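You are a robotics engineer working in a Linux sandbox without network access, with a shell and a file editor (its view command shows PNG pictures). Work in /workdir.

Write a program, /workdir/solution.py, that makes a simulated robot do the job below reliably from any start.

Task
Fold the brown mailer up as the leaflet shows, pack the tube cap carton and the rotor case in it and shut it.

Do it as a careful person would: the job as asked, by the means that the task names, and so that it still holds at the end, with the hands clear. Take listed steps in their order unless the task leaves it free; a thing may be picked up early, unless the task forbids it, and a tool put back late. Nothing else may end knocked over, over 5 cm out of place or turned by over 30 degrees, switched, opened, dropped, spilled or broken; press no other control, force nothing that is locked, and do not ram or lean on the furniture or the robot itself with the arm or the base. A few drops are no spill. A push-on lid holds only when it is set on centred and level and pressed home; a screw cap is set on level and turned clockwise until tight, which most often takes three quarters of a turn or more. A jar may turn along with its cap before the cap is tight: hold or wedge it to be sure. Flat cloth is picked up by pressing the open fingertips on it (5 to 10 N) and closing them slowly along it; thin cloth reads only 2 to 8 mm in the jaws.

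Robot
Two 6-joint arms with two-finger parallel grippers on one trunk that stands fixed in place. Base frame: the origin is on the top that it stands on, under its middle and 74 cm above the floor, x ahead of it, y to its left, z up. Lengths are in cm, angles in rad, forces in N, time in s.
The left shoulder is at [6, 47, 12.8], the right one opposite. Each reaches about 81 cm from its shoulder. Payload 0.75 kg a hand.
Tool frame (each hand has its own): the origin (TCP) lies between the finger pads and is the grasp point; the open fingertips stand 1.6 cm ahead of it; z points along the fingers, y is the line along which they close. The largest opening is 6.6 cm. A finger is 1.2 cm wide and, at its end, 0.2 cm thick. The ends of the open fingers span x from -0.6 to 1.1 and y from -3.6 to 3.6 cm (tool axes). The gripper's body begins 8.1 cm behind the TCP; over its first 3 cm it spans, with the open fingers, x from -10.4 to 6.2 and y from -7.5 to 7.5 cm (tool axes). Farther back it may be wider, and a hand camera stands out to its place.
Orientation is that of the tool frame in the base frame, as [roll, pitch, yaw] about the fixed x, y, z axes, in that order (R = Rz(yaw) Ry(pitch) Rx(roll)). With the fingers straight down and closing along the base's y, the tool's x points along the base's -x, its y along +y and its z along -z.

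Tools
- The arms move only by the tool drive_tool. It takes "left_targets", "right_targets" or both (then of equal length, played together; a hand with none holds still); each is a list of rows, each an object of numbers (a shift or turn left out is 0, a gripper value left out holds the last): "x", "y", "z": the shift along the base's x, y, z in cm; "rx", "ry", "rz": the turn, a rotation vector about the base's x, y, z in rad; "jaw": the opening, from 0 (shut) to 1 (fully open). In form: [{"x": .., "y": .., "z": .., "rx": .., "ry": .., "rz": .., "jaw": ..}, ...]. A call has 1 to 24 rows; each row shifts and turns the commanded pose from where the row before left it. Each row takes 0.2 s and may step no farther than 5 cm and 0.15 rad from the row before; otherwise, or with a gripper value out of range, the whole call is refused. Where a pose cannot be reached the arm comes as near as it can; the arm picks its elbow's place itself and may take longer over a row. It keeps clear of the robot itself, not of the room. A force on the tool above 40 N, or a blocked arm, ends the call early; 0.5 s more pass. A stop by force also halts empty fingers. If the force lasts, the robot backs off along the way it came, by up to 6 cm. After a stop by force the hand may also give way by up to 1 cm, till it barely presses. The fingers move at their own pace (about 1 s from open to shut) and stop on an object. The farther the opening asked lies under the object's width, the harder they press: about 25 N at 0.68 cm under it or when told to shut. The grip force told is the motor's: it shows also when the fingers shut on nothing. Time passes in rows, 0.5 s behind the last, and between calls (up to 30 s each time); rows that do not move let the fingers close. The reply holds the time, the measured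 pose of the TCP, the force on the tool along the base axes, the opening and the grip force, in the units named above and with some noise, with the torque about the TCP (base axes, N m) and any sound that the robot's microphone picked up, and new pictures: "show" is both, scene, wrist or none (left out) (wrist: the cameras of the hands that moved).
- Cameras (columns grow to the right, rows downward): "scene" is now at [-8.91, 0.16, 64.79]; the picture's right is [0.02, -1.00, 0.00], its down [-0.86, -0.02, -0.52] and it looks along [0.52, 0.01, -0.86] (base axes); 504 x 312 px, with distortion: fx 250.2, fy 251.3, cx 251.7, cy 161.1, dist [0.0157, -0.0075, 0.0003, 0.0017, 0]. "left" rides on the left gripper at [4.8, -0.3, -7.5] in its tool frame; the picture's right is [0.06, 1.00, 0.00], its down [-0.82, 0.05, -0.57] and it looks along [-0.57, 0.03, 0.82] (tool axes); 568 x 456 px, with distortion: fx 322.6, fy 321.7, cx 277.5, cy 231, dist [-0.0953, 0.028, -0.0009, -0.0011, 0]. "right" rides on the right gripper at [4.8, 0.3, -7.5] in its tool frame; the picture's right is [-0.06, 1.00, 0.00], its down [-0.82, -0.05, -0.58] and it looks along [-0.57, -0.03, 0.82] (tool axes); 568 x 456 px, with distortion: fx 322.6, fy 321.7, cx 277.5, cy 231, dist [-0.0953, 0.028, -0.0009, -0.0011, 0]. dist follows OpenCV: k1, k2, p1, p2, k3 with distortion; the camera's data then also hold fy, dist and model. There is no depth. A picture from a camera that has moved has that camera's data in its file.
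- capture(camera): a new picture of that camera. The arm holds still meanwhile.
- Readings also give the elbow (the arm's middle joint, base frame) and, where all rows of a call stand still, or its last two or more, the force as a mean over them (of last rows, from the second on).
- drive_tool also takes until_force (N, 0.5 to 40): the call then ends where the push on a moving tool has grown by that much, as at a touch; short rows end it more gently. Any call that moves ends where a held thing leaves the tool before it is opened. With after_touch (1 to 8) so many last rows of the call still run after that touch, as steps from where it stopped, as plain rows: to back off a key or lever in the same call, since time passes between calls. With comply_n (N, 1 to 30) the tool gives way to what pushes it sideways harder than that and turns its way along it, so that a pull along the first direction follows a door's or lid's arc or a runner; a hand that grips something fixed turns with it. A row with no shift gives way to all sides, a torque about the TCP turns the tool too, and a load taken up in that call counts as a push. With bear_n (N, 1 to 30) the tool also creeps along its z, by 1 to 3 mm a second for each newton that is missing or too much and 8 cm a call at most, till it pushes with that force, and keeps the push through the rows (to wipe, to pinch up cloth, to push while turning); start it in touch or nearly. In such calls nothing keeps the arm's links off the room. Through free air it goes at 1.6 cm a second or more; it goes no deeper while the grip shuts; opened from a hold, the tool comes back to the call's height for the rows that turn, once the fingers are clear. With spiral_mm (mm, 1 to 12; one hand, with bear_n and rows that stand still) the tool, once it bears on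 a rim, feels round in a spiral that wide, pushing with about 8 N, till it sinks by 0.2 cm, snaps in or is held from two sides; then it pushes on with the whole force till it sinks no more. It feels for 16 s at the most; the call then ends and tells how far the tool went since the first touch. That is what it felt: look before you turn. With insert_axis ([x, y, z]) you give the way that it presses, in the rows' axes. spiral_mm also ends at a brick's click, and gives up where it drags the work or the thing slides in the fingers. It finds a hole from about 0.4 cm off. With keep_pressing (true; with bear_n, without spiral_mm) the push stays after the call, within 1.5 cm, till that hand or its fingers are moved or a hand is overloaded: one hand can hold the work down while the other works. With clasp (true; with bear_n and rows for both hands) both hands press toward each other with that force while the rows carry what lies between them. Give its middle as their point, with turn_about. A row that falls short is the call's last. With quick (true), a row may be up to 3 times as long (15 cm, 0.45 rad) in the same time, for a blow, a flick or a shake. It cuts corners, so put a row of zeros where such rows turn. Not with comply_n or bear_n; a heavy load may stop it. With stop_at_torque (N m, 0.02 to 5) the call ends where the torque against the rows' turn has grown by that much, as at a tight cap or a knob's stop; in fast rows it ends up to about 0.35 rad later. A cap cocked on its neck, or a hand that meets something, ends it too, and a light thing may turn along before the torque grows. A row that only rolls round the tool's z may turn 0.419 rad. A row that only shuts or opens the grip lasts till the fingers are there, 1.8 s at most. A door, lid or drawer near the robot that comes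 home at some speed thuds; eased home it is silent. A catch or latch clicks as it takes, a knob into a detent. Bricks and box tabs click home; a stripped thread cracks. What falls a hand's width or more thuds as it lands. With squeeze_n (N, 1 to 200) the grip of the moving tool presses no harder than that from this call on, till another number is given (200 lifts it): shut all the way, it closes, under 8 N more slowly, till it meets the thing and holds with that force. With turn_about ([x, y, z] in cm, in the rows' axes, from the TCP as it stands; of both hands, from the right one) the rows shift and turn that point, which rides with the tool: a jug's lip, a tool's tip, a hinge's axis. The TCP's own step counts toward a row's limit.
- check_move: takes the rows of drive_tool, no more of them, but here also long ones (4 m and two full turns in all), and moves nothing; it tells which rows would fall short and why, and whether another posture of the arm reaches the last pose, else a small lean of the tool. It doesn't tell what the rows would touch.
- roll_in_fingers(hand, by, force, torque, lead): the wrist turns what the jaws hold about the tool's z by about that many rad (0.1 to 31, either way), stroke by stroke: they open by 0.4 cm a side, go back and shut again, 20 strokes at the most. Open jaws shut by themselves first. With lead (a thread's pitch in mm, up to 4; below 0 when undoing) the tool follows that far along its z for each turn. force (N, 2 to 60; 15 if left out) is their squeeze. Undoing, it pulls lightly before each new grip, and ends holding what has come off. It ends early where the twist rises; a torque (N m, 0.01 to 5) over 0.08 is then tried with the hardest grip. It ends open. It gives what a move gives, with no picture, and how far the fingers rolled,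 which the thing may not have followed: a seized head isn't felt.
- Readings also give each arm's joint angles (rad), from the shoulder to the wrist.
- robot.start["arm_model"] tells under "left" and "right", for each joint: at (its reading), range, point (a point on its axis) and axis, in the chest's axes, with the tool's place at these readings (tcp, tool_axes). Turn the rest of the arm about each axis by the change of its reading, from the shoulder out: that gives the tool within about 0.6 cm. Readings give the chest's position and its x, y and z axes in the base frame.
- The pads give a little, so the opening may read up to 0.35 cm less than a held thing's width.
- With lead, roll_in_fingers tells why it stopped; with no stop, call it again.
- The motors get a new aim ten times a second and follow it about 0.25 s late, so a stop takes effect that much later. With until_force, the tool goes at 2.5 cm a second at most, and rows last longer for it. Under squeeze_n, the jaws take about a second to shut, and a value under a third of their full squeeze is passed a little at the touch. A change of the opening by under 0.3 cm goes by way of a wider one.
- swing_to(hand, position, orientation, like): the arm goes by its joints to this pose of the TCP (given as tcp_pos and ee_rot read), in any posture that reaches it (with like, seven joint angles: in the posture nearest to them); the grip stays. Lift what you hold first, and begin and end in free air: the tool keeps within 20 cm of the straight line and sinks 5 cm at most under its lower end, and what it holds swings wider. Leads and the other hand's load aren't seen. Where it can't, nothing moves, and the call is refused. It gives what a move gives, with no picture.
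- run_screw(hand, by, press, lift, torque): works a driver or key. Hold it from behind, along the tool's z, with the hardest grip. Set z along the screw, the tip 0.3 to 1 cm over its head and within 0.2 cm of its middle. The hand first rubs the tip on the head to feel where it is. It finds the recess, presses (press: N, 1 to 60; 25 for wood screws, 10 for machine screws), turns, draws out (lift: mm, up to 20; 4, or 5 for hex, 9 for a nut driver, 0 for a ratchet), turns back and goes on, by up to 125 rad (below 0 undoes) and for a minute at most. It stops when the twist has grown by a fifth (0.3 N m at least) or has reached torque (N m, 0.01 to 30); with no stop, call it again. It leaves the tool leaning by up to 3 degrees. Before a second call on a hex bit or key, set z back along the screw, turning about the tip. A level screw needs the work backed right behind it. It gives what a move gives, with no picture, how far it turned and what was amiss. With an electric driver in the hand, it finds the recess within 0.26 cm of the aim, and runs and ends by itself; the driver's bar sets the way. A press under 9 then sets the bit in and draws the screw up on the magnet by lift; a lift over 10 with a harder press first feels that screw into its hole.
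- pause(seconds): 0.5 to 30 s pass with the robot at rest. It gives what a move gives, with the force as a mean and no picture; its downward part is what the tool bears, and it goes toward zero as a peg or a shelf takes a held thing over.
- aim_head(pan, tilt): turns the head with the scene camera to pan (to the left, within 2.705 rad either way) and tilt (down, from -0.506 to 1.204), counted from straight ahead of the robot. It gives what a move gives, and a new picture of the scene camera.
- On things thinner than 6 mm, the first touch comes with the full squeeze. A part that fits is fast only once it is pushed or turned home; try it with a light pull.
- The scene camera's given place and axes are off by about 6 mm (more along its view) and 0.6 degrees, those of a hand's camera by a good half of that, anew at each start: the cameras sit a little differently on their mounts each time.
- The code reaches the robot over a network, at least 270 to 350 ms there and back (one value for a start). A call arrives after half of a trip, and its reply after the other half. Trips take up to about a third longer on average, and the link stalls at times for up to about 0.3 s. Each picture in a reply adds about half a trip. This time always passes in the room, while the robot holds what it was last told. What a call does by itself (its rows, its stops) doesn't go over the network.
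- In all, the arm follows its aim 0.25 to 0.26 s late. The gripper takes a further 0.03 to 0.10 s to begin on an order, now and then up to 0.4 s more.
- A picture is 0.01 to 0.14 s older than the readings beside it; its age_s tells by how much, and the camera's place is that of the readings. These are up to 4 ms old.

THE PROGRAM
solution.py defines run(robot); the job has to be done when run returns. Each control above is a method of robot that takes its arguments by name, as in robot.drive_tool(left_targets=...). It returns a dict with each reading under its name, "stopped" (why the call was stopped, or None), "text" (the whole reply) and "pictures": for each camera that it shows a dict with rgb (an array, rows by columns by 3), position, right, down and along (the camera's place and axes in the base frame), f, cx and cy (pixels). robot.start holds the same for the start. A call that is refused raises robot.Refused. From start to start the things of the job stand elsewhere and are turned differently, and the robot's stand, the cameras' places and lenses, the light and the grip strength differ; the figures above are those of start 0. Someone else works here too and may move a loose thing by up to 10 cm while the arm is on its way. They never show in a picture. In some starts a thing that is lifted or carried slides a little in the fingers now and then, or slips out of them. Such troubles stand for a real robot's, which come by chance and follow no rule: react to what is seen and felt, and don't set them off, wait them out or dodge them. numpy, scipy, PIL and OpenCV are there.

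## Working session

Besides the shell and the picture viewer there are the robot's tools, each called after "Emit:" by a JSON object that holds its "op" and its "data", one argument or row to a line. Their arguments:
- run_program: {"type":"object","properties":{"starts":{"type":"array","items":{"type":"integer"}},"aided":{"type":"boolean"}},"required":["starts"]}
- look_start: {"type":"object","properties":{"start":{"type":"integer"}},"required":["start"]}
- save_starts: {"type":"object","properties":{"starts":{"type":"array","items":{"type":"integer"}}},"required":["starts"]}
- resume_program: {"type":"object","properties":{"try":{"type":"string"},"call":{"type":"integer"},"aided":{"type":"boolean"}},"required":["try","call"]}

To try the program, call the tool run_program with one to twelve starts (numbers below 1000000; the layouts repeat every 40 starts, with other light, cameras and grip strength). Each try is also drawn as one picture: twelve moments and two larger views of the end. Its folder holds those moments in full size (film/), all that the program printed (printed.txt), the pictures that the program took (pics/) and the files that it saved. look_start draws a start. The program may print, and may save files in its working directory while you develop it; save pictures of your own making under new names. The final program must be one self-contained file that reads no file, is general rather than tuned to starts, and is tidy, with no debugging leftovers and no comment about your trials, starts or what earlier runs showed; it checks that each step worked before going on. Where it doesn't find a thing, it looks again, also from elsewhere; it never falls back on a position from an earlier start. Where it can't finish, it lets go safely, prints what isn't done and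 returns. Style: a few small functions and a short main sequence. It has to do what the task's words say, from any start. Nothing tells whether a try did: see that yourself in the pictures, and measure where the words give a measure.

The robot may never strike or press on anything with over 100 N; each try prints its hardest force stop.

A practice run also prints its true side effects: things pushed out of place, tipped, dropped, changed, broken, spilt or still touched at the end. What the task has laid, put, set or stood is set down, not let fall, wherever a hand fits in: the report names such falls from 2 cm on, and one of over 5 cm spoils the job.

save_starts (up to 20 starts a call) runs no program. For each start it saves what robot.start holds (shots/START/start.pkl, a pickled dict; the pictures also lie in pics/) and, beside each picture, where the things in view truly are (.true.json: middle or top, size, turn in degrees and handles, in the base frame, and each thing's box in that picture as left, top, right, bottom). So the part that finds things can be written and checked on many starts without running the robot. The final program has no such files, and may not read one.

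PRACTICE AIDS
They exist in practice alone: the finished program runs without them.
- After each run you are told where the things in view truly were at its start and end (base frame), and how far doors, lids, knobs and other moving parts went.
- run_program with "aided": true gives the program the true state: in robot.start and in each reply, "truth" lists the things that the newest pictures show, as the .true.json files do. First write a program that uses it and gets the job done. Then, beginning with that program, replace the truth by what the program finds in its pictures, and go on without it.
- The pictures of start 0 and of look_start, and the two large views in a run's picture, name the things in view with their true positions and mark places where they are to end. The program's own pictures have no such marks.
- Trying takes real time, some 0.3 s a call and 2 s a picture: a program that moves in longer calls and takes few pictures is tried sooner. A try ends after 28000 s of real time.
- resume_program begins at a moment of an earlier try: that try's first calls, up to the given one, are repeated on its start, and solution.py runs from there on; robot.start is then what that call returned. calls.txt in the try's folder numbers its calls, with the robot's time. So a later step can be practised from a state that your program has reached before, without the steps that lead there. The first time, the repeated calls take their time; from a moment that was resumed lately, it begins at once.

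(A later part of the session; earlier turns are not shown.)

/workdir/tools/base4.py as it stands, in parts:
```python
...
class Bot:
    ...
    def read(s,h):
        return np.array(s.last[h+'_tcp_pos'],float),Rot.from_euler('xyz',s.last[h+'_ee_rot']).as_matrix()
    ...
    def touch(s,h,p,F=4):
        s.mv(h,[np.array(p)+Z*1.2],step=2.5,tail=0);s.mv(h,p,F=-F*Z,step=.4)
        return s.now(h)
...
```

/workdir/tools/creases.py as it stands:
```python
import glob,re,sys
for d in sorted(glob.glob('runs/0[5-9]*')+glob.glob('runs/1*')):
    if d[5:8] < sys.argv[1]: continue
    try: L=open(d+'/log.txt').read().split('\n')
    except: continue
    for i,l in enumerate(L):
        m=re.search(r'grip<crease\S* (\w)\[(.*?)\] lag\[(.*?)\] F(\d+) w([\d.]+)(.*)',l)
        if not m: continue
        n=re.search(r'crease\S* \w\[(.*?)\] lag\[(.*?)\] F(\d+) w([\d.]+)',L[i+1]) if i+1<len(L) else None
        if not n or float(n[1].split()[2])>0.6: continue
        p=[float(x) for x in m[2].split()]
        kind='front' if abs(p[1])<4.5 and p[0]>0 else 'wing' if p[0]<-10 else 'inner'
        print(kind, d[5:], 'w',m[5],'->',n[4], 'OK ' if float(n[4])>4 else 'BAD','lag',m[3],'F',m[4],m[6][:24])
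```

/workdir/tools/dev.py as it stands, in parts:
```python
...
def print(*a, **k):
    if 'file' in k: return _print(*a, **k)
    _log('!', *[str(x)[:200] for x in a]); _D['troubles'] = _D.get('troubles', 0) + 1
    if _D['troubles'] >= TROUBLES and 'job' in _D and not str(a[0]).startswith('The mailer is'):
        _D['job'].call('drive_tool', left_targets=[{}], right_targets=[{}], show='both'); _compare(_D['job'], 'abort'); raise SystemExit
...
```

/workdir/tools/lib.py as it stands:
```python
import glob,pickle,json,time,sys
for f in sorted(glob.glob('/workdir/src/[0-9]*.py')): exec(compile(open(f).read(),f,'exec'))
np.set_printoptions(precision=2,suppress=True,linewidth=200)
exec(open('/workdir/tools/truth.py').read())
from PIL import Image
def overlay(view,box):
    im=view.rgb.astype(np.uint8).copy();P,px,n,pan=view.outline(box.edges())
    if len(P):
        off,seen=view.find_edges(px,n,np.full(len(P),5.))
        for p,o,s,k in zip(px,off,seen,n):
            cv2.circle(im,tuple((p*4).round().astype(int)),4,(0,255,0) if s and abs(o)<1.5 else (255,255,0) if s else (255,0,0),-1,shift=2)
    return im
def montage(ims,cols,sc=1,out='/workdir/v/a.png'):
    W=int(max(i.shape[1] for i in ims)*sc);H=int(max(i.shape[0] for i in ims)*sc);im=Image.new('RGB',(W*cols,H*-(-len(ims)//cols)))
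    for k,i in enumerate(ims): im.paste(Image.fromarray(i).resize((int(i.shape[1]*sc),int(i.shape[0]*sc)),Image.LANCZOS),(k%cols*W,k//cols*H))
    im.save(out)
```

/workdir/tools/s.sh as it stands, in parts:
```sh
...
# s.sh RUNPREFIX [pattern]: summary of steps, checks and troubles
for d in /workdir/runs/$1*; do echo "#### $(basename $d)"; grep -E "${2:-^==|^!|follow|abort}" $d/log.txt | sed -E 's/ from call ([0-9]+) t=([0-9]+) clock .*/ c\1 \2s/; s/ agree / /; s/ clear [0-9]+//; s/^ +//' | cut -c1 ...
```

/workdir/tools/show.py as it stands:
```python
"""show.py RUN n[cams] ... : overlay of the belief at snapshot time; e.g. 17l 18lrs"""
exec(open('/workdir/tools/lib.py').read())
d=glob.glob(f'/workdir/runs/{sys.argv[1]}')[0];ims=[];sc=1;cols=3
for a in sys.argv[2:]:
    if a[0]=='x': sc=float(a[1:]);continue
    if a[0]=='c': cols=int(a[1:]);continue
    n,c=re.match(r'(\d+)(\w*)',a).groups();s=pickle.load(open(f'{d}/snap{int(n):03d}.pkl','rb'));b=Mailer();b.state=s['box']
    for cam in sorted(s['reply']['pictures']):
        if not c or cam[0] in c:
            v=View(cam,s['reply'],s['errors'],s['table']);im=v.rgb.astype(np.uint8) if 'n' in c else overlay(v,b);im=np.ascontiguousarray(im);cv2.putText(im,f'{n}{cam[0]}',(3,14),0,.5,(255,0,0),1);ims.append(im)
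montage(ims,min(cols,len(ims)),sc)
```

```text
truly, parts that move: brown mailer left front ear turns from 90 (shut) to 0 (open) degrees: -0 at the start, -0.3 to 143.5 on the way, 89.4 at the end; brown mailer front wall turns from 90 (shut) to 0 (open) degrees: 0 at the start, 0 to 122.6 on the way, 90.6 at the end; brown mailer left outer wall turns from 90 (shut) to 0 (open) degrees: -0 at the start, -9.8 to 90.4 on the way, 89.6 at the end; brown mailer left wall top turns from 90 (shut) to 0 (open) degrees: -0 at the start, -3 to 95 on the way, 80.7 at the end; brown mailer right front ear turns from 90 (shut) to 0 (open) degrees: -0 at the start, -0.9 to 145 on the way, 89.4 at the end; brown mailer left inner wall turns from 90 (shut) to 0 (open) degrees: -0 at the start, -0 to 109.6 on the way, 98.5 at the end; brown mailer right inner wall turns from 90 (shut) to 0 (open) degrees: -0 at the start, -0 to 100.9 on the way, 98 at the end; brown mailer right wall top turns from 90 (shut) to 0 (open) degrees: -0 at the start, -2.3 to 96.5 on the way, 81.2 at the end

start 4: the program ran to its end; ended at 754 s after 261 calls; force stops 0; side effects: mailer front is still touched; picture: runs/069_start4/film.png
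truly, at the start (base frame, cm): brown mailer middle [23.6, 5.7, 0.2], turned 69.0 degrees; tube cap carton middle [23.2, 37.9, 0.9], turned 106.0 degrees; brown mailer inside top [23.2, 5.8, 0.3], turned 69.0 degrees; rotor case middle [13.9, -31.7, 0.9], turned 147.0 degrees; brown mailer left front ear middle [27.4, -6.7, 0.2], turned to -0.0 degrees (shut 90.0, open 0.0); brown mailer front wall middle [31.2, 2.8, 0.2], turned to 0.0 degrees (shut 90.0, open 0.0); brown mailer left outer wall middle [19.6, -4.9, 0.2], turned to -0.0 degrees (shut 90.0, open 0.0); brown mailer left wall top middle [18.4, -8.0, 0.2], turned to -0.0 degrees (shut 90.0, open 0.0); brown mailer left inner wall middle [17.3, -11.0, 0.2], turned to -0.0 degrees (shut 90.0, open 0.0); brown mailer right front ear middle [34.7, 12.4, 0.2], turned to -0.0 degrees (shut 90.0, open 0.0); brown mailer right wall top middle [28.8, 19.3, 0.2], turned to -0.0 degrees (shut 90.0, open 0.0); brown mailer right outer wall middle [27.6, 16.2, 0.2], turned to -0.0 degrees (shut 90.0, open 0.0); brown mailer right inner wall middle [29.9, 22.3, 0.2], turned to -0.0 degrees (shut 90.0, open 0.0); brown mailer left back ear middle [12.5, -1.1, 0.2], turned to 0.0 degrees (shut 90.0, open 0.0); brown mailer right back ear middle [19.8, 18.1, 0.2], turned to 0.0 degrees (shut 90.0, open 0.0); brown mailer back wall middle [16.0, 8.5, 0.2], turned to -0.0 degrees (shut 90.0, open 0.0)
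truly, at the end (base frame, cm): brown mailer middle [25.1, -0.3, 0.2], turned 90.0 degrees; tube cap carton middle [23.2, 37.9, 0.9], turned 106.0 degrees; brown mailer inside top [24.7, -0.3, 0.3], turned 90.0 degrees; rotor case middle [13.9, -31.7, 0.9], turned 147.0 degrees; brown mailer front wall middle [30.3, -0.4, 3.1], turned to 89.7 degrees (shut 90.0, open 0.0); brown mailer left inner wall middle [25.1, -8.0, 3.3], turned to 98.1 degrees (shut 90.0, open 0.0); brown mailer left wall top middle [25.1, -8.4, 6.1], turned to 81.1 degrees (shut 90.0, open 0.0); brown mailer left outer wall middle [25.1, -8.7, 3.1], turned to 89.6 degrees (shut 90.0, open 0.0); brown mailer back wall middle [19.6, -0.3, 3.1], turned to 83.7 degrees (shut 90.0, open 0.0); brown mailer right front ear middle [28.1, 7.7, 3.0], turned to 89.4 degrees (shut 90.0, open 0.0); brown mailer right inner wall middle [25.2, 7.3, 3.3], turned to 99.1 degrees (shut 90.0, open 0.0); brown mailer right wall top middle [25.2, 7.7, 6.1], turned to 80.1 degrees (shut 90.0, open 0.0); brown mailer right lid wing middle [16.9, 9.0, 10.4], turned to 12.0 degrees (shut 90.0, open 0.0); brown mailer right outer wall middle [25.2, 8.0, 3.1], turned to 89.6 degrees (shut 90.0, open 0.0); brown mailer right back ear middle [21.9, 7.7, 3.2], turned to 89.4 degrees (shut 90.0, open 0.0); brown mailer lid middle [16.5, -0.3, 10.1], turned to -28.7 degrees (shut 90.0, open 0.0)
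truly, parts that move: brown mailer left front ear turns from 90 (shut) to 0 (open) degrees: -0 at the start, -1 to 144.6 on the way, 89.4 at the end; brown mailer front wall turns from 90 (shut) to 0 (open) degrees: 0 at the start, 0 to 124 on the way, 89.7 at the end; brown mailer left outer wall turns from 90 (shut) to 0 (open) degrees: -0 at the start, -9.7 to 90.4 on the way, 89.6 at the end; brown mailer left wall top turns from 90 (shut) to 0 (open) degrees: -0 at the start, -0.7 to 97.6 on the way, 81.1 at the end; brown mailer left inner wall turns from 90 (shut) to 0 (open) degrees: -0 at the start, -0 to 109.6 on the way, 98.1 at the end; brown mailer right front ear turns from 90 (shut) to 0 (open) degrees: -0 at the start, -0.1 to 144.1 on the way, 89.4 at the end; brown mailer right wall top turns from 90 (shut) to 0 (open) degrees: -0 at the start, -0.9 to 98.2 on the way, 80.1 at the end; brown mailer right outer wall turns from 90 (shut) to 0 (open) degrees: -0 at the start, -0.2 to 90.6 on the way, 89.6 at the end

start 5: the program ran to its end; ended at 1057 s after 364 calls; force stops 0; side effects: none; picture: runs/069_start5/film.png
truly, at the start (base frame, cm): brown mailer middle [24.4, 0.7, 0.2], turned 106.0 degrees; tube cap carton middle [18.3, 35.9, 0.9], turned 156.0 degrees; brown mailer inside top [24.0, 0.6, 0.3], turned 106.0 degrees; rotor case middle [3.4, -20.3, 0.9], turned -8.0 degrees; brown mailer left front ear middle [34.9, -6.9, 0.2], turned to -0.0 degrees (shut 90.0, open 0.0); brown mailer left outer wall middle [27.6, -10.1, 0.2], turned to -0.0 degrees (shut 90.0, open 0.0); brown mailer left wall top middle [28.5, -13.3, 0.2], turned to -0.0 degrees (shut 90.0, open 0.0); brown mailer front wall middle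 [32.1, 3.0, 0.2], turned to 0.0 degrees (shut 90.0, open 0.0); brown mailer left inner wall middle [29.4, -16.3, 0.2], turned to -0.0 degrees (shut 90.0, open 0.0); brown mailer left back ear middle [19.6, -11.3, 0.2], turned to 0.0 degrees (shut 90.0, open 0.0); brown mailer back wall middle [16.6, -1.6, 0.2], turned to -0.0 degrees (shut 90.0, open 0.0); brown mailer right front ear middle [29.1, 12.8, 0.2], turned to -0.0 degrees (shut 90.0, open 0.0); brown mailer right inner wall middle [19.4, 17.8, 0.2], turned to -0.0 degrees (shut 90.0, open 0.0); brown mailer right wall top middle [20.3, 14.7, 0.2], turned to -0.0 degrees (shut 90.0, open 0.0); brown mailer right outer wall middle [21.2, 11.6, 0.2], turned to -0.0 degrees (shut 90.0, open 0.0); brown mailer left lid wing middle [11.6, -12.8, 0.2], turned to 0.0 degrees (shut 90.0, open 0.0)
truly, at the end (base frame, cm): brown mailer left wall top middle [25.5, -8.7, 6.1], turned to 83.2 degrees (shut 90.0, open 0.0); brown mailer right wall top middle [25.5, 7.3, 6.1], turned to 80.3 degrees (shut 90.0, open 0.0); brown mailer left outer wall middle [25.5, -9.1, 3.1], turned to 89.5 degrees (shut 90.0, open 0.0); brown mailer left front ear middle [28.4, -8.7, 2.9], turned to 89.4 degrees (shut 90.0, open 0.0); brown mailer left inner wall middle [25.5, -8.3, 3.3], turned to 96.1 degrees (shut 90.0, open 0.0); brown mailer left lid wing middle [25.0, -7.9, 3.7], turned to 90.4 degrees (shut 90.0, open 0.0); brown mailer right outer wall middle [25.5, 7.6, 3.1], turned to 89.6 degrees (shut 90.0, open 0.0); brown mailer right front ear middle [28.3, 7.3, 2.9], turned to 89.5 degrees (shut 90.0, open 0.0); brown mailer right inner wall middle [25.5, 6.9, 3.3], turned to 98.9 degrees (shut 90.0, open 0.0); brown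 mailer right lid wing middle [24.9, 6.5, 3.7], turned to 89.8 degrees (shut 90.0, open 0.0); brown mailer lid middle [25.0, -0.7, 5.8], turned to 95.7 degrees (shut 90.0, open 0.0); brown mailer front wall middle [30.6, -0.7, 3.1], turned to 90.3 degrees (shut 90.0, open 0.0); brown mailer tuck flap middle [30.2, -0.7, 3.0], turned to 83.3 degrees (shut 90.0, open 0.0); brown mailer back wall middle [20.2, -0.7, 3.1], turned to 86.8 degrees (shut 90.0, open 0.0)
truly, parts that move: brown mailer left front ear turns from 90 (shut) to 0 (open) degrees: -0 at the start, -0.3 to 145.4 on the way, 89.4 at the end; brown mailer left outer wall turns from 90 (shut) to 0 (open) degrees: -0 at the start, -9.8 to 90.4 on the way, 89.5 at the end; brown mailer left wall top turns from 90 (shut) to 0 (open) degrees: -0 at the start, -2.2 to 97.8 on the way, 83.2 at the end; brown mailer front wall turns from 90 (shut) to 0 (open) degrees: 0 at the start, 0 to 123.1 on the way, 90.3 at the end; brown mailer left inner wall turns from 90 (shut) to 0 (open) degrees: -0 at the start, -0 to 97.7 on the way, 96.1 at the end; brown mailer left back ear turns from 90 (shut) to 0 (open) degrees: 0 at the start, -7 to 140.7 on the way, 89.4 at the end; brown mailer back wall turns from 90 (shut) to 0 (open) degrees: -0 at the start, -0.1 to 92.5 on the way, 86.8 at the end; brown mailer right front ear turns from 90 (shut) to 0 (open) degrees: -0 at the start, -0.7 to 143.9 on the way, 89.5 at the end

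start 6: the program ran to its end; ended at 285 s after 91 calls; force stops 0; side effects: none; picture: runs/069_start6/film.png
truly, at the start (base frame, cm): brown mailer middle [24.6, 4.0, 0.2], turned 75.0 degrees; tube cap carton middle [1.7, 22.1, 0.9], turned 12.0 degrees; brown mailer inside top [24.2, 4.1, 0.3], turned 75.0 degrees; rotor case middle [27.3, -23.2, 0.9], turned -112.0 degrees; brown mailer left front ear middle [29.6, -8.0, 0.2], turned to -0.0 degrees (shut 90.0, open 0.0); brown mailer front wall middle [32.4, 1.9, 0.2], turned to 0.0 degrees (shut 90.0, open 0.0); brown mailer left outer wall middle [21.6, -6.9, 0.2], turned to -0.0 degrees (shut 90.0, open 0.0); brown mailer left wall top middle [20.8, -10.1, 0.2], turned to -0.0 degrees (shut 90.0, open 0.0); brown mailer right front ear middle [35.0, 11.8, 0.2], turned to -0.0 degrees (shut 90.0, open 0.0); brown mailer right outer wall middle [27.6, 14.9, 0.2], turned to -0.0 degrees (shut 90.0, open 0.0); brown mailer left inner wall middle [19.9, -13.1, 0.2], turned to -0.0 degrees (shut 90.0, open 0.0); brown mailer right wall top middle [28.5, 18.1, 0.2], turned to -0.0 degrees (shut 90.0, open 0.0); brown mailer right inner wall middle [29.3, 21.2, 0.2], turned to -0.0 degrees (shut 90.0, open 0.0); brown mailer right back ear middle [19.6, 16.0, 0.2], turned to 0.0 degrees (shut 90.0, open 0.0); brown mailer left back ear middle [14.2, -3.8, 0.2], turned to 0.0 degrees (shut 90.0, open 0.0); brown mailer back wall middle [16.8, 6.2, 0.2], turned to -0.0 degrees (shut 90.0, open 0.0)
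truly, at the end (base frame, cm): brown mailer middle [23.6, -0.3, 0.2], turned 90.0 degrees; tube cap carton middle [1.7, 22.1, 0.9], turned 12.0 degrees; brown mailer inside top [23.2, -0.3, 0.3], turned 90.0 degrees; rotor case middle [26.3, -30.0, 0.9], turned -179.0 degrees; brown mailer left inner wall middle [23.5, -18.0, 1.1], turned to 18.1 degrees (shut 90.0, open 0.0); brown mailer right inner wall middle [23.8, 17.3, 1.1], turned to 19.0 degrees (shut 90.0, open 0.0); brown mailer left wall top middle [23.6, -14.9, 0.2], turned to 0.5 degrees (shut 90.0, open 0.0); brown mailer right wall top middle [23.7, 14.2, 0.2], turned to 0.5 degrees (shut 90.0, open 0.0); brown mailer left front ear middle [31.5, -10.6, 0.2], turned to 0.1 degrees (shut 90.0, open 0.0); brown mailer left outer wall middle [23.6, -11.6, 0.2], turned to 0.0 degrees (shut 90.0, open 0.0); brown mailer right outer wall middle [23.7, 11.0, 0.2], turned to 0.0 degrees (shut 90.0, open 0.0); brown mailer right front ear middle [31.7, 9.9, 0.2], turned to 0.0 degrees (shut 90.0, open 0.0); brown mailer left back ear middle [15.6, -10.5, 0.2], turned to 0.1 degrees (shut 90.0, open 0.0); brown mailer right back ear middle [15.8, 10.0, 0.2], turned to 0.0 degrees (shut 90.0, open 0.0); brown mailer front wall middle [31.7, -0.4, 0.2], turned to 0.1 degrees (shut 90.0, open 0.0); brown mailer right lid wing middle [7.6, 9.1, 0.2], turned to 0.1 degrees (shut 90.0, open 0.0)
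truly, parts that move: brown mailer left front ear turns from 90 (shut) to 0 (open) degrees: -0 at the start, -0 to 0.1 on the way, 0.1 at the end; brown mailer front wall turns from 90 (shut) to 0 (open) degrees: 0 at the start, 0 to 0.2 on the way, 0.1 at the end; brown mailer left outer wall turns from 90 (shut) to 0 (open) degrees: -0 at the start, -0.2 to 0.1 on the way, 0 at the end; brown mailer left wall top turns from 90 (shut) to 0 (open) degrees: -0 at the start, -0.5 to 0.6 on the way, 0.5 at the end; brown mailer right front ear turns from 90 (shut) to 0 (open) degrees: -0 at the start, -0 to -0 on the way, 0 at the end; brown mailer right outer wall turns from 90 (shut) to 0 (open) degrees: -0 at the start, -0.2 to 0.2 on the way, 0 at the end; brown mailer left inner wall turns from 90 (shut) to 0 (open) degrees: -0 at the start, -0 to 45.2 on the way, 18.1 at the end; brown mailer right wall top turns from 90 (shut) to 0 (open) degrees: -0 at the start, -0.7 to 0.6 on the way, 0.5 at the end

start 7: the program ran to its end; ended at 1103 s after 383 calls; force stops 1, the hardest at 40 N; side effects: none; picture: runs/069_start7/film.png
truly, at the start (base frame, cm): brown mailer middle [18.1, -7.5, 0.2], turned 109.0 degrees; tube cap carton middle [19.5, 37.5, 0.9], turned 174.0 degrees; brown mailer inside top [17.8, -7.6, 0.3], turned 109.0 degrees; rotor case middle [23.1, -40.6, 0.9], turned -165.0 degrees; brown mailer front wall middle [25.8, -4.8, 0.2], turned to 0.0 degrees (shut 90.0, open 0.0); brown mailer right front ear middle [22.3, 4.8, 0.2], turned to -0.0 degrees (shut 90.0, open 0.0); brown mailer left front ear middle [29.0, -14.6, 0.2], turned to -0.0 degrees (shut 90.0, open 0.0); brown mailer right outer wall middle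 [14.4, 3.2, 0.2], turned to -0.0 degrees (shut 90.0, open 0.0); brown mailer right wall top middle [13.3, 6.3, 0.2], turned to -0.0 degrees (shut 90.0, open 0.0); brown mailer right inner wall middle [12.3, 9.3, 0.2], turned to -0.0 degrees (shut 90.0, open 0.0); brown mailer left outer wall middle [21.8, -18.2, 0.2], turned to -0.0 degrees (shut 90.0, open 0.0); brown mailer left inner wall middle [24.0, -24.3, 0.2], turned to -0.0 degrees (shut 90.0, open 0.0); brown mailer left wall top middle [22.9, -21.3, 0.2], turned to -0.0 degrees (shut 90.0, open 0.0); brown mailer right back ear middle [7.3, -0.4, 0.2], turned to 0.0 degrees (shut 90.0, open 0.0); brown mailer back wall middle [10.5, -10.2, 0.2], turned to -0.0 degrees (shut 90.0, open 0.0); brown mailer left back ear middle [14.0, -19.8, 0.2], turned to 0.0 degrees (shut 90.0, open 0.0)
truly, at the end (base frame, cm): brown mailer left wall top middle [26.0, -8.7, 6.1], turned to 86.7 degrees (shut 90.0, open 0.0); brown mailer right wall top middle [26.8, 7.3, 6.0], turned to 94.6 degrees (shut 90.0, open 0.0); brown mailer left outer wall middle [26.0, -9.0, 3.1], turned to 89.5 degrees (shut 90.0, open 0.0); brown mailer left lid wing middle [26.0, -7.8, 3.7], turned to 92.3 degrees (shut 90.0, open 0.0); brown mailer left inner wall middle [26.1, -8.3, 3.2], turned to 92.6 degrees (shut 90.0, open 0.0); brown mailer right outer wall middle [26.8, 7.7, 3.1], turned to 89.6 degrees (shut 90.0, open 0.0); brown mailer right lid wing middle [26.7, 6.5, 3.7], turned to 89.6 degrees (shut 90.0, open 0.0); brown mailer right inner wall middle [26.8, 6.9, 3.1], turned to 84.7 degrees (shut 90.0, open 0.0); brown mailer lid middle [26.4, -0.7, 5.8], turned to 91.3 degrees (shut 90.0, open 0.0); brown mailer front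 wall middle [31.6, -0.9, 3.1], turned to 89.0 degrees (shut 90.0, open 0.0); brown mailer tuck flap middle [31.3, -0.9, 3.0], turned to 88.2 degrees (shut 90.0, open 0.0); brown mailer back wall middle [21.4, -0.4, 3.1], turned to 91.3 degrees (shut 90.0, open 0.0)
truly, parts that move: brown mailer front wall turns from 90 (shut) to 0 (open) degrees: 0 at the start, 0 to 124.4 on the way, 89 at the end; brown mailer right front ear turns from 90 (shut) to 0 (open) degrees: -0 at the start, -2.6 to 147 on the way, 89.7 at the end; brown mailer left front ear turns from 90 (shut) to 0 (open) degrees: -0 at the start, -2.2 to 145.9 on the way, 89.4 at the end; brown mailer right outer wall turns from 90 (shut) to 0 (open) degrees: -0 at the start, -0.2 to 90.5 on the way, 89.6 at the end; brown mailer right wall top turns from 90 (shut) to 0 (open) degrees: -0 at the start, -3.1 to 97.5 on the way, 94.6 at the end; brown mailer right inner wall turns from 90 (shut) to 0 (open) degrees: -0 at the start, -0 to 110.6 on the way, 84.7 at the end; brown mailer left outer wall turns from 90 (shut) to 0 (open) degrees: -0 at the start, -7.9 to 90.5 on the way, 89.5 at the end; brown mailer left inner wall turns from 90 (shut) to 0 (open) degrees: -0 at the start, -0 to 102.6 on the way, 92.6 at the end

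start 9: the program ran to its end; ended at 1100 s after 387 calls; force stops 0; side effects: none; picture: runs/069_start9/film.png
truly, at the start (base frame, cm): brown mailer middle [17.5, -5.2, 0.2], turned 57.0 degrees; tube cap carton middle [21.7, 31.3, 0.9], turned -11.0 degrees; brown mailer inside top [17.2, -5.0, 0.3], turned 57.0 degrees; rotor case middle [25.6, -42.0, 0.9], turned -29.0 degrees; brown mailer right front ear middle [29.7, -0.8, 0.2], turned to -0.0 degrees (shut 90.0, open 0.0); brown mailer right inner wall middle [27.1, 9.8, 0.2], turned to -0.0 degrees (shut 90.0, open 0.0); brown mailer right wall top middle [25.4, 7.1, 0.2], turned to -0.0 degrees (shut 90.0, open 0.0); brown mailer right outer wall middle [23.6, 4.3, 0.2], turned to -0.0 degrees (shut 90.0, open 0.0); brown mailer front wall middle [24.3, -9.5, 0.2], turned to 0.0 degrees (shut 90.0, open 0.0); brown mailer right back ear middle [16.3, 7.7, 0.2], turned to 0.0 degrees (shut 90.0, open 0.0); brown mailer left front ear middle [18.7, -18.1, 0.2], turned to -0.0 degrees (shut 90.0, open 0.0); brown mailer back wall middle [10.7, -0.8, 0.2], turned to -0.0 degrees (shut 90.0, open 0.0); brown mailer right lid wing middle [9.0, 11.4, 0.2], turned to 0.0 degrees (shut 90.0, open 0.0); brown mailer left outer wall middle [11.4, -14.7, 0.2], turned to -0.0 degrees (shut 90.0, open 0.0); brown mailer left wall top middle [9.7, -17.5, 0.2], turned to -0.0 degrees (shut 90.0, open 0.0); brown mailer left inner wall middle [7.9, -20.1, 0.2], turned to -0.0 degrees (shut 90.0, open 0.0)
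truly, at the end (base frame, cm): brown mailer middle [21.6, -0.7, 0.2], turned 79.0 degrees; tube cap carton middle [22.0, 3.0, 1.2], turned -11.0 degrees; brown mailer inside top [21.2, -0.6, 0.3], turned 79.0 degrees; rotor case middle [21.4, -3.4, 1.2], turned -10.0 degrees; brown mailer right lid wing middle [22.9, 6.3, 7.9], turned to 91.9 degrees (shut 90.0, open 0.0); brown mailer left lid wing middle [20.0, -7.7, 7.9], turned to 91.7 degrees (shut 90.0, open 0.0); brown mailer right wall top middle [23.2, 7.2, 6.1], turned to 89.4 degrees (shut 90.0, open 0.0); brown mailer left wall top middle [20.0, -8.6, 6.1], turned to 80.9 degrees (shut 90.0, open 0.0); brown mailer tuck flap middle [26.0, -1.6, 12.0], turned to 60.4 degrees (shut 90.0, open 0.0); brown mailer left front ear middle [22.8, -9.1, 2.9], turned to 89.5 degrees (shut 90.0, open 0.0); brown mailer right outer wall middle [23.2, 7.5, 3.1], turned to 89.5 degrees (shut 90.0, open 0.0); brown mailer left outer wall middle [19.9, -8.9, 3.1], turned to 89.6 degrees (shut 90.0, open 0.0); brown mailer right inner wall middle [23.1, 6.8, 3.2], turned to 89.9 degrees (shut 90.0, open 0.0); brown mailer left inner wall middle [20.1, -8.2, 3.3], turned to 98.3 degrees (shut 90.0, open 0.0); brown mailer lid middle [20.0, -0.4, 9.4], turned to 48.3 degrees (shut 90.0, open 0.0); brown mailer front wall middle [26.6, -1.7, 3.1], turned to 90.3 degrees (shut 90.0, open 0.0)
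truly, parts that move: brown mailer right front ear turns from 90 (shut) to 0 (open) degrees: -0 at the start, -2 to 144.8 on the way, 90 at the end; brown mailer right inner wall turns from 90 (shut) to 0 (open) degrees: -0 at the start, -0 to 111.4 on the way, 89.9 at the end; brown mailer right wall top turns from 90 (shut) to 0 (open) degrees: -0 at the start, -0.9 to 99.2 on the way, 89.4 at the end; brown mailer right outer wall turns from 90 (shut) to 0 (open) degrees: -0 at the start, -0.2 to 90.5 on the way, 89.5 at the end; brown mailer front wall turns from 90 (shut) to 0 (open) degrees: 0 at the start, 0 to 123.1 on the way, 90.3 at the end; brown mailer right back ear turns from 90 (shut) to 0 (open) degrees: 0 at the start, -13.4 to 140.1 on the way, 89.4 at the end; brown mailer left front ear turns from 90 (shut) to 0 (open) degrees: -0 at the start, -0.2 to 147.1 on the way, 89.5 at the end; brown mailer back wall turns from 90 (shut) to 0 (open) degrees: -0 at the start, -0.1 to 91.5 on the way, 89 at the end

start 15: the program ran to its end; ended at 1147 s after 412 calls; force stops 1, the hardest at 40 N; side effects: none; picture: runs/069_start15/film.png
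truly, at the start (base frame, cm): brown mailer middle [13.2, -3.3, 0.2], turned -97.0 degrees; tube cap carton middle [31.1, -34.8, 0.9], turned -127.0 degrees; brown mailer inside top [13.6, -3.3, 0.3], turned -97.0 degrees; rotor case middle [15.2, 27.9, 0.9], turned -37.0 degrees; brown mailer left lid wing middle [30.2, 4.0, 0.2], turned to 0.0 degrees (shut 90.0, open 0.0); mailer leaflet middle [51.1, 1.3, 13.3], turned -92.0 degrees; brown mailer left back ear middle [22.3, 5.9, 0.2], turned to 0.0 degrees (shut 90.0, open 0.0); brown mailer right lid wing middle [28.0, -14.5, 0.2], turned to 0.0 degrees (shut 90.0, open 0.0); brown mailer lid middle [29.1, -5.3, 0.2], turned to -0.0 degrees (shut 90.0, open 0.0); brown mailer tuck flap middle [36.6, -6.2, 0.2], turned to -0.0 degrees (shut 90.0, open 0.0); brown mailer left inner wall middle [15.3, 14.4, 0.2], turned to -0.0 degrees (shut 90.0, open 0.0); brown mailer right back ear middle [19.8, -14.4, 0.2], turned to 0.0 degrees (shut 90.0, open 0.0); brown mailer left wall top middle [14.9, 11.2, 0.2], turned to -0.0 degrees (shut 90.0, open 0.0); brown mailer left outer wall middle [14.5, 7.9, 0.2], turned to -0.0 degrees (shut 90.0, open 0.0); brown mailer back wall middle [21.2, -4.3, 0.2], turned to -0.0 degrees (shut 90.0, open 0.0); brown mailer right outer wall middle [11.8, -14.5, 0.2], turned to -0.0 degrees (shut 90.0, open 0.0)
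truly, at the end (base frame, cm): brown mailer left wall top middle [25.9, -8.4, 6.1], turned to 80.3 degrees (shut 90.0, open 0.0); brown mailer right wall top middle [25.7, 7.7, 6.1], turned to 90.5 degrees (shut 90.0, open 0.0); brown mailer left outer wall middle [25.9, -8.7, 3.1], turned to 89.6 degrees (shut 90.0, open 0.0); brown mailer left lid wing middle [25.7, -7.6, 3.7], turned to 89.0 degrees (shut 90.0, open 0.0); brown mailer left inner wall middle [25.9, -8.0, 3.3], turned to 98.9 degrees (shut 90.0, open 0.0); brown mailer right outer wall middle [25.7, 8.0, 3.1], turned to 89.5 degrees (shut 90.0, open 0.0); brown mailer right lid wing middle [25.5, 6.8, 3.7], turned to 90.4 degrees (shut 90.0, open 0.0); brown mailer right inner wall middle [25.7, 7.3, 3.2], turned to 88.8 degrees (shut 90.0, open 0.0); brown mailer lid middle [25.7, -0.4, 5.9], turned to 92.2 degrees (shut 90.0, open 0.0); brown mailer tuck flap middle [30.6, -0.3, 3.1], turned to 87.3 degrees (shut 90.0, open 0.0); brown mailer front wall middle [30.9, -0.3, 3.1], turned to 90.0 degrees (shut 90.0, open 0.0); brown mailer back wall middle [20.7, -0.4, 3.1], turned to 90.1 degrees (shut 90.0, open 0.0); mailer leaflet middle [52.0, 1.6, 13.3], turned -91.0 degrees
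truly, parts that move: brown mailer left lid wing turns from 90 (shut) to 0 (open) degrees: 0 at the start, 0 to 169.2 on the way, 89 at the end; brown mailer left back ear turns from 90 (shut) to 0 (open) degrees: 0 at the start, -21.8 to 141.5 on the way, 89.5 at the end; brown mailer right lid wing turns from 90 (shut) to 0 (open) degrees: 0 at the start, -0.9 to 171.6 on the way, 90.4 at the end; brown mailer lid turns from 90 (shut) to 0 (open) degrees: -0 at the start, -41.4 to 92.2 on the way, 92.2 at the end; brown mailer tuck flap turns from 90 (shut) to 0 (open) degrees: -0 at the start, -0 to 119.6 on the way, 87.3 at the end; brown mailer left inner wall turns from 90 (shut) to 0 (open) degrees: -0 at the start, -0 to 109.8 on the way, 98.9 at the end; brown mailer right back ear turns from 90 (shut) to 0 (open) degrees: 0 at the start, -21.8 to 141.2 on the way, 89.4 at the end; brown mailer left wall top turns from 90 (shut) to 0 (open) degrees: -0 at the start, -1.9 to 92.7 on the way, 80.3 at the end

start 36: the program ran to its end; ended at 582 s after 191 calls; force stops 0; side effects: mailer right side is still touched; picture: runs/069_start36/film.png
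truly, at the start (base frame, cm): brown mailer middle [16.3, -9.4, 0.2], turned 105.0 degrees; tube cap carton middle [0.0, 23.3, 0.9], turned -102.0 degrees; brown mailer inside top [15.9, -9.5, 0.3], turned 105.0 degrees; rotor case middle [7.6, -31.3, 0.9], turned 63.0 degrees; brown mailer left inner wall middle [21.0, -26.6, 0.2], turned to -0.0 degrees (shut 90.0, open 0.0); brown mailer left wall top middle [20.2, -23.5, 0.2], turned to -0.0 degrees (shut 90.0, open 0.0); brown mailer left front ear middle [26.7, -17.2, 0.2], turned to -0.0 degrees (shut 90.0, open 0.0); brown mailer left outer wall middle [19.3, -20.3, 0.2], turned to -0.0 degrees (shut 90.0, open 0.0); brown mailer left back ear middle [11.3, -21.4, 0.2], turned to 0.0 degrees (shut 90.0, open 0.0); brown mailer front wall middle [24.1, -7.3, 0.2], turned to 0.0 degrees (shut 90.0, open 0.0); brown mailer left lid wing middle [3.3, -22.7, 0.2], turned to 0.0 degrees (shut 90.0, open 0.0); brown mailer back wall middle [8.5, -11.5, 0.2], turned to -0.0 degrees (shut 90.0, open 0.0)
truly, at the end (base frame, cm): brown mailer middle [26.7, 0.0, 0.2], turned 91.0 degrees; tube cap carton middle [0.0, 23.3, 0.9], turned -102.0 degrees; brown mailer inside top [26.3, 0.0, 0.3], turned 91.0 degrees; rotor case middle [7.6, -31.3, 0.9], turned 63.0 degrees; brown mailer right outer wall middle [26.5, 11.3, 0.1], turned to -0.0 degrees (shut 90.0, open 0.0); brown mailer right wall top middle [26.5, 14.6, 0.1], turned to 0.7 degrees (shut 90.0, open 0.0); brown mailer right back ear middle [22.8, 8.3, 3.4], turned to 79.4 degrees (shut 90.0, open 0.0); brown mailer right front ear middle [30.6, 8.5, 3.5], turned to 78.7 degrees (shut 90.0, open 0.0); brown mailer left front ear middle [30.8, -8.5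, 3.5], turned to 77.1 degrees (shut 90.0, open 0.0); brown mailer right inner wall middle [26.4, 17.6, 1.1], turned to 17.9 degrees (shut 90.0, open 0.0); brown mailer left outer wall middle [26.8, -11.3, 0.2], turned to -0.0 degrees (shut 90.0, open 0.0); brown mailer left wall top middle [26.9, -14.6, 0.2], turned to 1.1 degrees (shut 90.0, open 0.0); brown mailer left inner wall middle [26.9, -17.7, 1.0], turned to 15.9 degrees (shut 90.0, open 0.0); brown mailer front wall middle [32.8, 0.1, 2.9], turned to 70.2 degrees (shut 90.0, open 0.0); brown mailer right lid wing middle [16.9, 9.1, 9.9], turned to 12.7 degrees (shut 90.0, open 0.0); brown mailer left back ear middle [23.1, -8.5, 3.4], turned to 78.8 degrees (shut 90.0, open 0.0)
truly, parts that move: brown mailer left inner wall turns from 90 (shut) to 0 (open) degrees: -0 at the start, -0 to 45.2 on the way, 15.9 at the end; brown mailer left wall top turns from 90 (shut) to 0 (open) degrees: -0 at the start, -1.6 to 6.9 on the way, 1.1 at the end; brown mailer left front ear turns from 90 (shut) to 0 (open) degrees: -0 at the start, -0.2 to 144.6 on the way, 77.1 at the end; brown mailer left outer wall turns from 90 (shut) to 0 (open) degrees: -0 at the start, -11.5 to 1 on the way, -0 at the end; brown mailer left back ear turns from 90 (shut) to 0 (open) degrees: 0 at the start, -16.2 to 140.4 on the way, 78.8 at the end; brown mailer front wall turns from 90 (shut) to 0 (open) degrees: 0 at the start, 0 to 123.3 on the way, 70.2 at the end; brown mailer left lid wing turns from 90 (shut) to 0 (open) degrees: 0 at the start, -1.5 to 6.5 on the way, 0.1 at the end; brown mailer back wall turns from 90 (shut) to 0 (open) degrees: -0 at the start, -0.1 to 81.1 on the way, 75.6 at the end
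```

```bash
cd /workdir; cat > tools/t.sh <<'EOF'
#!/bin/bash
# t.sh RUNPREFIX: the troubles only, with the step and call
for d in /workdir/runs/$1*; do echo "## $(basename $d)"; awk '/^== [0-9]/{s=$2} /^[0-9]+ /{c=$1} /^ +#/{n=$1} /^!/{print "  s" s " c" c " " n " " substr($0,3,'${2:-120}')}' $d/log.txt; done
EOF
chmod +x tools/t.sh; tools/t.sh 069
```

```text
## 069_start0
  s2 c64 #24 crease_front_wall (right) did not take.
  s12 c286 #105 fold_flap (left): the mailer is not where it was.
  s12 c296 #108 fold_flap (left): the mailer is not where it was.
## 069_start1
  s15 c308 #108 pack (carton): the left hand missed its grip.
  s17 c359 #130 The mailer is folded, packed and shut.
## 069_start15
  s0 c27 #15 crease_inner_wall (left): stopped in row 14 (left hand): the force on the tool passed its limit at 40 N (the readings ar
  s5 c166 #60 fold_back_wall (left) did not take.
  s17 c412 #148 The mailer is folded, packed and shut.
## 069_start2
  s13 c300 #106 fold_wing (left) did not take.
  s14 c326 #112 fold_wing (right): swing_to was refused: it found no way there; nothing moved.
  s14 c333 #114 fold_wing (right): swing_to was refused: it found no way there; nothing moved.
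## 069_start36
  s5 c118 #47 fold_back_wall (left) did not take.
  s7 c185 #69 fold_ears (right) did not take.
  s7 c190 #71 fold_ears (right): the right hand missed its grip.
## 069_start4
  s12 c251 #99 fold_flap (left): the mailer is not where it was.
  s12 c251 #99 The left hand could not draw back: the left wrist cannot follow.
  s12 c260 #102 fold_flap (left): the mailer is not where it was.
## 069_start5
  s17 c364 #135 The mailer is folded, packed and shut.
## 069_start6
  s2 c63 #24 crease_front_wall (right) did not take.
  s2 c72 #27 crease_front_wall (right) did not take.
  s2 c90 #33 crease_front_wall (right) did not take.
## 069_start7
  s5 c116 #44 fold_back_wall (left): stopped in row 5 (left hand): the force on the tool passed its limit at 40 N (the readings are fr
  s16 c344 #127 pack (case): the right hand missed its grip.
  s17 c383 #145 The mailer is folded, packed and shut.
## 069_start9
  s2 c61 #21 crease_front_wall (right) did not take.
  s17 c387 #133 The mailer is folded, packed and shut.
```

```bash
cd /workdir; python3 tools/creases.py 069 | grep front | cut -c1-110; awk '/^== 2/{p=1} /^== 3/{p=0} p' runs/069_start6/log.txt | grep -E "crease" | grep -v "hold<\|approach<hold" | cut -c1-130 | sed -E 's/<crease_front_wall//' | head -24
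```

```text
front 069_start0 w 5.74 -> 0.55 BAD lag -0.1 -0. 0.  F 21  rot[-0.2 -0.1 1. ] 
front 069_start0 w 5.71 -> 5.60 OK  lag 0. 0. -0. F 21  rot[0.1 -0.5 0.4] 
front 069_start1 w 5.80 -> 5.60 OK  lag 0.1 0. -0.1 F 18  rot[-0.2 -0.5 0.5] 
front 069_start15 w 5.62 -> 5.59 OK  lag 0.4 -0. -0.1 F 16  rot[-0.2 -0.5 0.3] 
front 069_start2 w 5.77 -> 5.60 OK  lag -0.1 -0.3 -0.  F 23  rot[-0.3 -0.1 0.7] 
front 069_start36 w 5.70 -> 5.62 OK  lag -0.2 -0. -0.2 F 18  rot[-0.6 0.3 1.5] 
front 069_start4 w 5.75 -> 5.62 OK  lag -0.2 -0. 0.1 F 25  rot[0. -0.1 0.5] 
front 069_start5 w 5.77 -> 5.59 OK  lag -0. -0.1 -0.2 F 23  rot[-0.3 -0.1 0.4] 
front 069_start6 w 5.72 -> 0.42 BAD lag -0.3 0.1 -0.1 F 20  rot[-0.4 0.2 1.2] 
front 069_start6 w 5.70 -> 1.49 BAD lag -0.2 0. -0.1 F 20  rot[-0.6 0.1 1. ] 
front 069_start6 w 5.70 -> 0.00 BAD lag -0.3 0.1 -0.1 F 21  rot[-0.3 0.1 1.1] 
front 069_start7 w 5.72 -> 5.60 OK  lag -0.2 0. 0.  F 21  rot[-0.3 0.1 1.1] 
front 069_start9 w 5.71 -> 1.22 BAD lag 0.1 -0.4 -0.1 F 21  rot[-0.7 -0.4 0.2] 
front 069_start9 w 5.68 -> 5.61 OK  lag -0.2 -0.1 -0.1 F 20  rot[-0.2 -0.2 0.3] 
== 2 crease_front_wall right from call 54 t=174 clock 04:34:50
56 180s approach<crease r[5.2 -3. 5.3] lag[-0.1 -0. -0. ] F9 w6.60 rot[0.2 -0.1 0.3] 
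57 183s crease r[5.2 -3. 0.3] lag[0. 0. 0.3] F16 w6.53 rot[-0.3 0. -0.1] 
58 185s crease r[5.2 -3. 0.3] lag[-0. -0. -0.1] F9 w6.60 rot[0.1 0.3 0.5] 
59 186s crease r[5.2 -3. 0.3] lag[-0. -0. -0.1] F19 w6.60 rot[-0.3 -0.3 0.9] 
60 192s grip<crease r[5.2 -3. 0.3] lag[-0.3 0.1 -0.1] F20 w5.72 rot[-0.4 0.2 1.2] 
61 196s crease r[5.4 -2.9 0.3] lag[-1.2 -0.3 -1.9] F4 w0.42 rot[-0.9 2.6 -0.2] 
62 200s crease r[5.4 -2.9 8.3] lag[0.2 -0.1 -0.1] F6 w1.00 rot[-0.1 -0.1 0.3] 
! crease_front_wall (right) did not take.
65 209s approach<crease r[5.2 -3. 5.3] lag[-0. 0.1 -0.1] F9 w6.59 rot[0.1 0.1 0.4] 
66 212s crease r[5.2 -3. 0.3] lag[0. 0. 0.2] F17 w6.50 rot[-0.3 -0.3 -0.1] 
67 214s crease r[5.2 -3. 0.3] lag[-0. 0. -0.1] F8 w6.59 rot[-0. 0.1 0.1] 
68 215s crease r[5.2 -3. 0.3] lag[-0. 0. -0.1] F18 w6.60 rot[-0.3 -0.5 0.5] 
69 221s grip<crease r[5.2 -3. 0.3] lag[-0.2 0. -0.1] F20 w5.70 rot[-0.6 0.1 1. ] 
70 225s crease r[5.4 -2.9 0.3] lag[-1. -0.2 -1.5] F9 w1.49 rot[-0.5 2.3 -0.2] 
71 229s crease r[5.4 -2.9 8.3] lag[0.3 -0. -0. ] F6 w2.01 rot[-0.1 -0.2 0.1] 
! crease_front_wall (right) did not take.
83 260s approach<crease r[5.2 -3. 5.3] lag[0. -0. -0.1] F9 w6.60 rot[-0.1 0.1 0.2] 
84 262s crease r[5.2 -3. 0.3] lag[0. -0. 0.3] F17 w6.51 rot[-0.2 -0.2 -0.1] 
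85 264s crease r[5.2 -3. 0.3] lag[0. -0. -0.1] F10 w6.60 rot[-0.1 -0.1 0.1] 
86 265s crease r[5.2 -3. 0.3] lag[0. -0. -0.1] F21 w6.60 rot[-0.2 -0.4 0.9] 
87 271s grip<crease r[5.2 -3. 0.3] lag[-0.3 0.1 -0.1] F21 w5.70 rot[-0.3 0.1 1.1] 
88 276s crease r[5.4 -2.9 0.3] lag[-1.2 -0.5 -2.1] F7 w0.00 rot[-1.1 2.7 -0.5] 
89 280s crease r[5.4 -2.9 8.3] lag[0.3 0. 0. ] F8 w0.60 rot[-0. -0.1 0.1] 
```

```bash
cd /workdir; cat > /tmp/c2.py <<'EOF'
import glob,re,sys
for d in sorted(glob.glob('runs/06[6-9]*')):
    L=open(d+'/log.txt').read().split('\n');touch=[]
    calls=open(d+'/calls.txt').read()
    for i,l in enumerate(L):
        if 'approach<crease' in l: touch=[]
        m=re.search(r'^\d+ \d+s crease\S* \w\[(.*?)\] lag\[(.*?)\]',l)
        if m: touch.append(float(m[2].split()[2]))
        m=re.search(r'grip<crease\S* (\w)\[(.*?)\] lag\[(.*?)\] F(\d+) w([\d.]+)(.*)',l)
        if not m: continue
        n=re.search(r'crease\S* \w\[(.*?)\] lag\[(.*?)\] F(\d+) w([\d.]+)',L[i+1])
        if not n or float(n[1].split()[2])>0.6: continue
        p=[float(x) for x in m[2].split()]
        if abs(p[1])<4.5 and p[0]>0: print(f'{touch[0]-touch[1]:.1f}',d[5:], m[5], 'OK' if float(n[4])>4 else 'BAD')
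EOF
python3 /tmp/c2.py | sort -n | awk '{printf "%s | ", $0} NR%3==0{print ""}'; echo
```

```text
-0.1 066_start3 5.85 OK | -0.1 066_start3 6.25 BAD | -0.0 066_start19 5.76 OK | 
-0.0 066_start19 5.97 BAD | 0.0 066_start36 5.78 OK | 0.0 068_start19 5.91 OK | 
0.0 068_start3 5.87 OK | 0.0 068_start36 5.87 OK | 0.0 069_start36 5.70 OK | 
0.2 068_start14 5.90 OK | 0.2 068_start33 5.74 OK | 0.2 068_start37 5.70 OK | 
0.2 068_start8 5.71 OK | 0.2 069_start15 5.62 OK | 0.2 069_start9 5.71 BAD | 
0.3 066_start30 5.95 OK | 0.3 066_start30 5.98 BAD | 0.3 066_start30 6.05 BAD | 
0.3 066_start37 5.73 OK | 0.3 068_start14 5.88 BAD | 0.3 068_start14 6.00 BAD | 
0.3 068_start23 5.91 BAD | 0.3 068_start23 5.94 BAD | 0.3 069_start0 5.71 OK | 
0.3 069_start1 5.80 OK | 0.3 069_start2 5.77 OK | 0.3 069_start5 5.77 OK | 
0.3 069_start6 5.70 BAD | 0.3 069_start9 5.68 OK | 0.4 066_start8 5.71 OK | 
0.4 069_start0 5.74 BAD | 0.4 069_start4 5.75 OK | 0.4 069_start6 5.70 BAD | 
0.4 069_start6 5.72 BAD | 0.4 069_start7 5.72 OK | 
```

```bash
cd /workdir; for s in 0 4 1 5 7 9 15 2; do echo "## $s"; awk '/^== 12/{p=1} /^== 13/{p=0} p' runs/069_start$s/log.txt | grep -A1 -E "approach<pinch l" | grep glance | cut -c1-150; done; python3 tools/show.py 069_start0 105l 108l x.6 c4; cp v/a.png v/b.png; python3 tools/show.py 069_start4 99l 102l x.6 c4; python3 -c "
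import cv2,numpy as np
cv2.imwrite('v/a.png',np.hstack([cv2.imread('v/b.png'),cv2.imread('v/a.png')]))"
```

```text
## 0
   #105 glance 0.58 at 26.2,0.1,0 agree 0.58 clear 12 err 0.11,0.33,-0.8 front=90 Rtop=81(+9) Rinn=98(-8)
   #108 glance 0.59 at 26.1,-0.2,-0 agree 0.59 clear 12 err 0.10,0.14,-1.5 Rtop=81(+9) Rinn=98(-8)
## 4
   #99 glance 0.56 at 25.8,0.8,0 agree 0.56 clear 13 err 0.33,0.77,0.2 front=89(+2) Ltop=80(+10) Linn=99(-9) Rtop=81(+9) Rinn=98(-8)
   #102 glance 0.59 at 25.5,0.2,-0 agree 0.59 clear 11 err 0.39,0.49,-0.3 Ltop=80(+10) Linn=99(-9) Rtop=81(+9) Rinn=98(-8)
## 1
   #99 glance 0.88 at 26.1,-0.1,-2 agree 0.94 clear 2 err -0.09,0.31,-0.1 front=90 Rtop=81(+9) Rinn=99(-9)
## 5
   #105 glance 0.82 at 26.1,0.1,0 agree 0.92 clear 2 err 0.28,0.54,0.3 front=89(+2) Ltop=81(+9) Linn=98(-8) Rtop=83(+7) Rinn=96(-6)
## 7
   #112 glance 0.93 at 26.4,0.1,-1 agree 0.92 clear 2 err -0.04,0.51,1.1 front=90
## 9
   #105 glance 0.85 at 26.3,-0.4,-3 agree 0.95 clear 1 err -0.05,0.45,0.4 front=89(+2) Rtop=81(+9) Rinn=98(-8)
## 15
   #120 glance 0.81 at 26.4,-0.2,1 agree 0.90 clear 3 err 0.29,-0.07,1.2 front=89(+2) Rtop=80(+10) Rinn=99(-9)
## 2
   #102 glance 0.76 at 26.7,-0.1,-3 agree 0.94 clear 2 err 0.08,-0.19,-0.7 front=89(+2) Ltop=81(+9) Linn=98(-8) Rtop=81(+9) Rinn=99(-9)
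```

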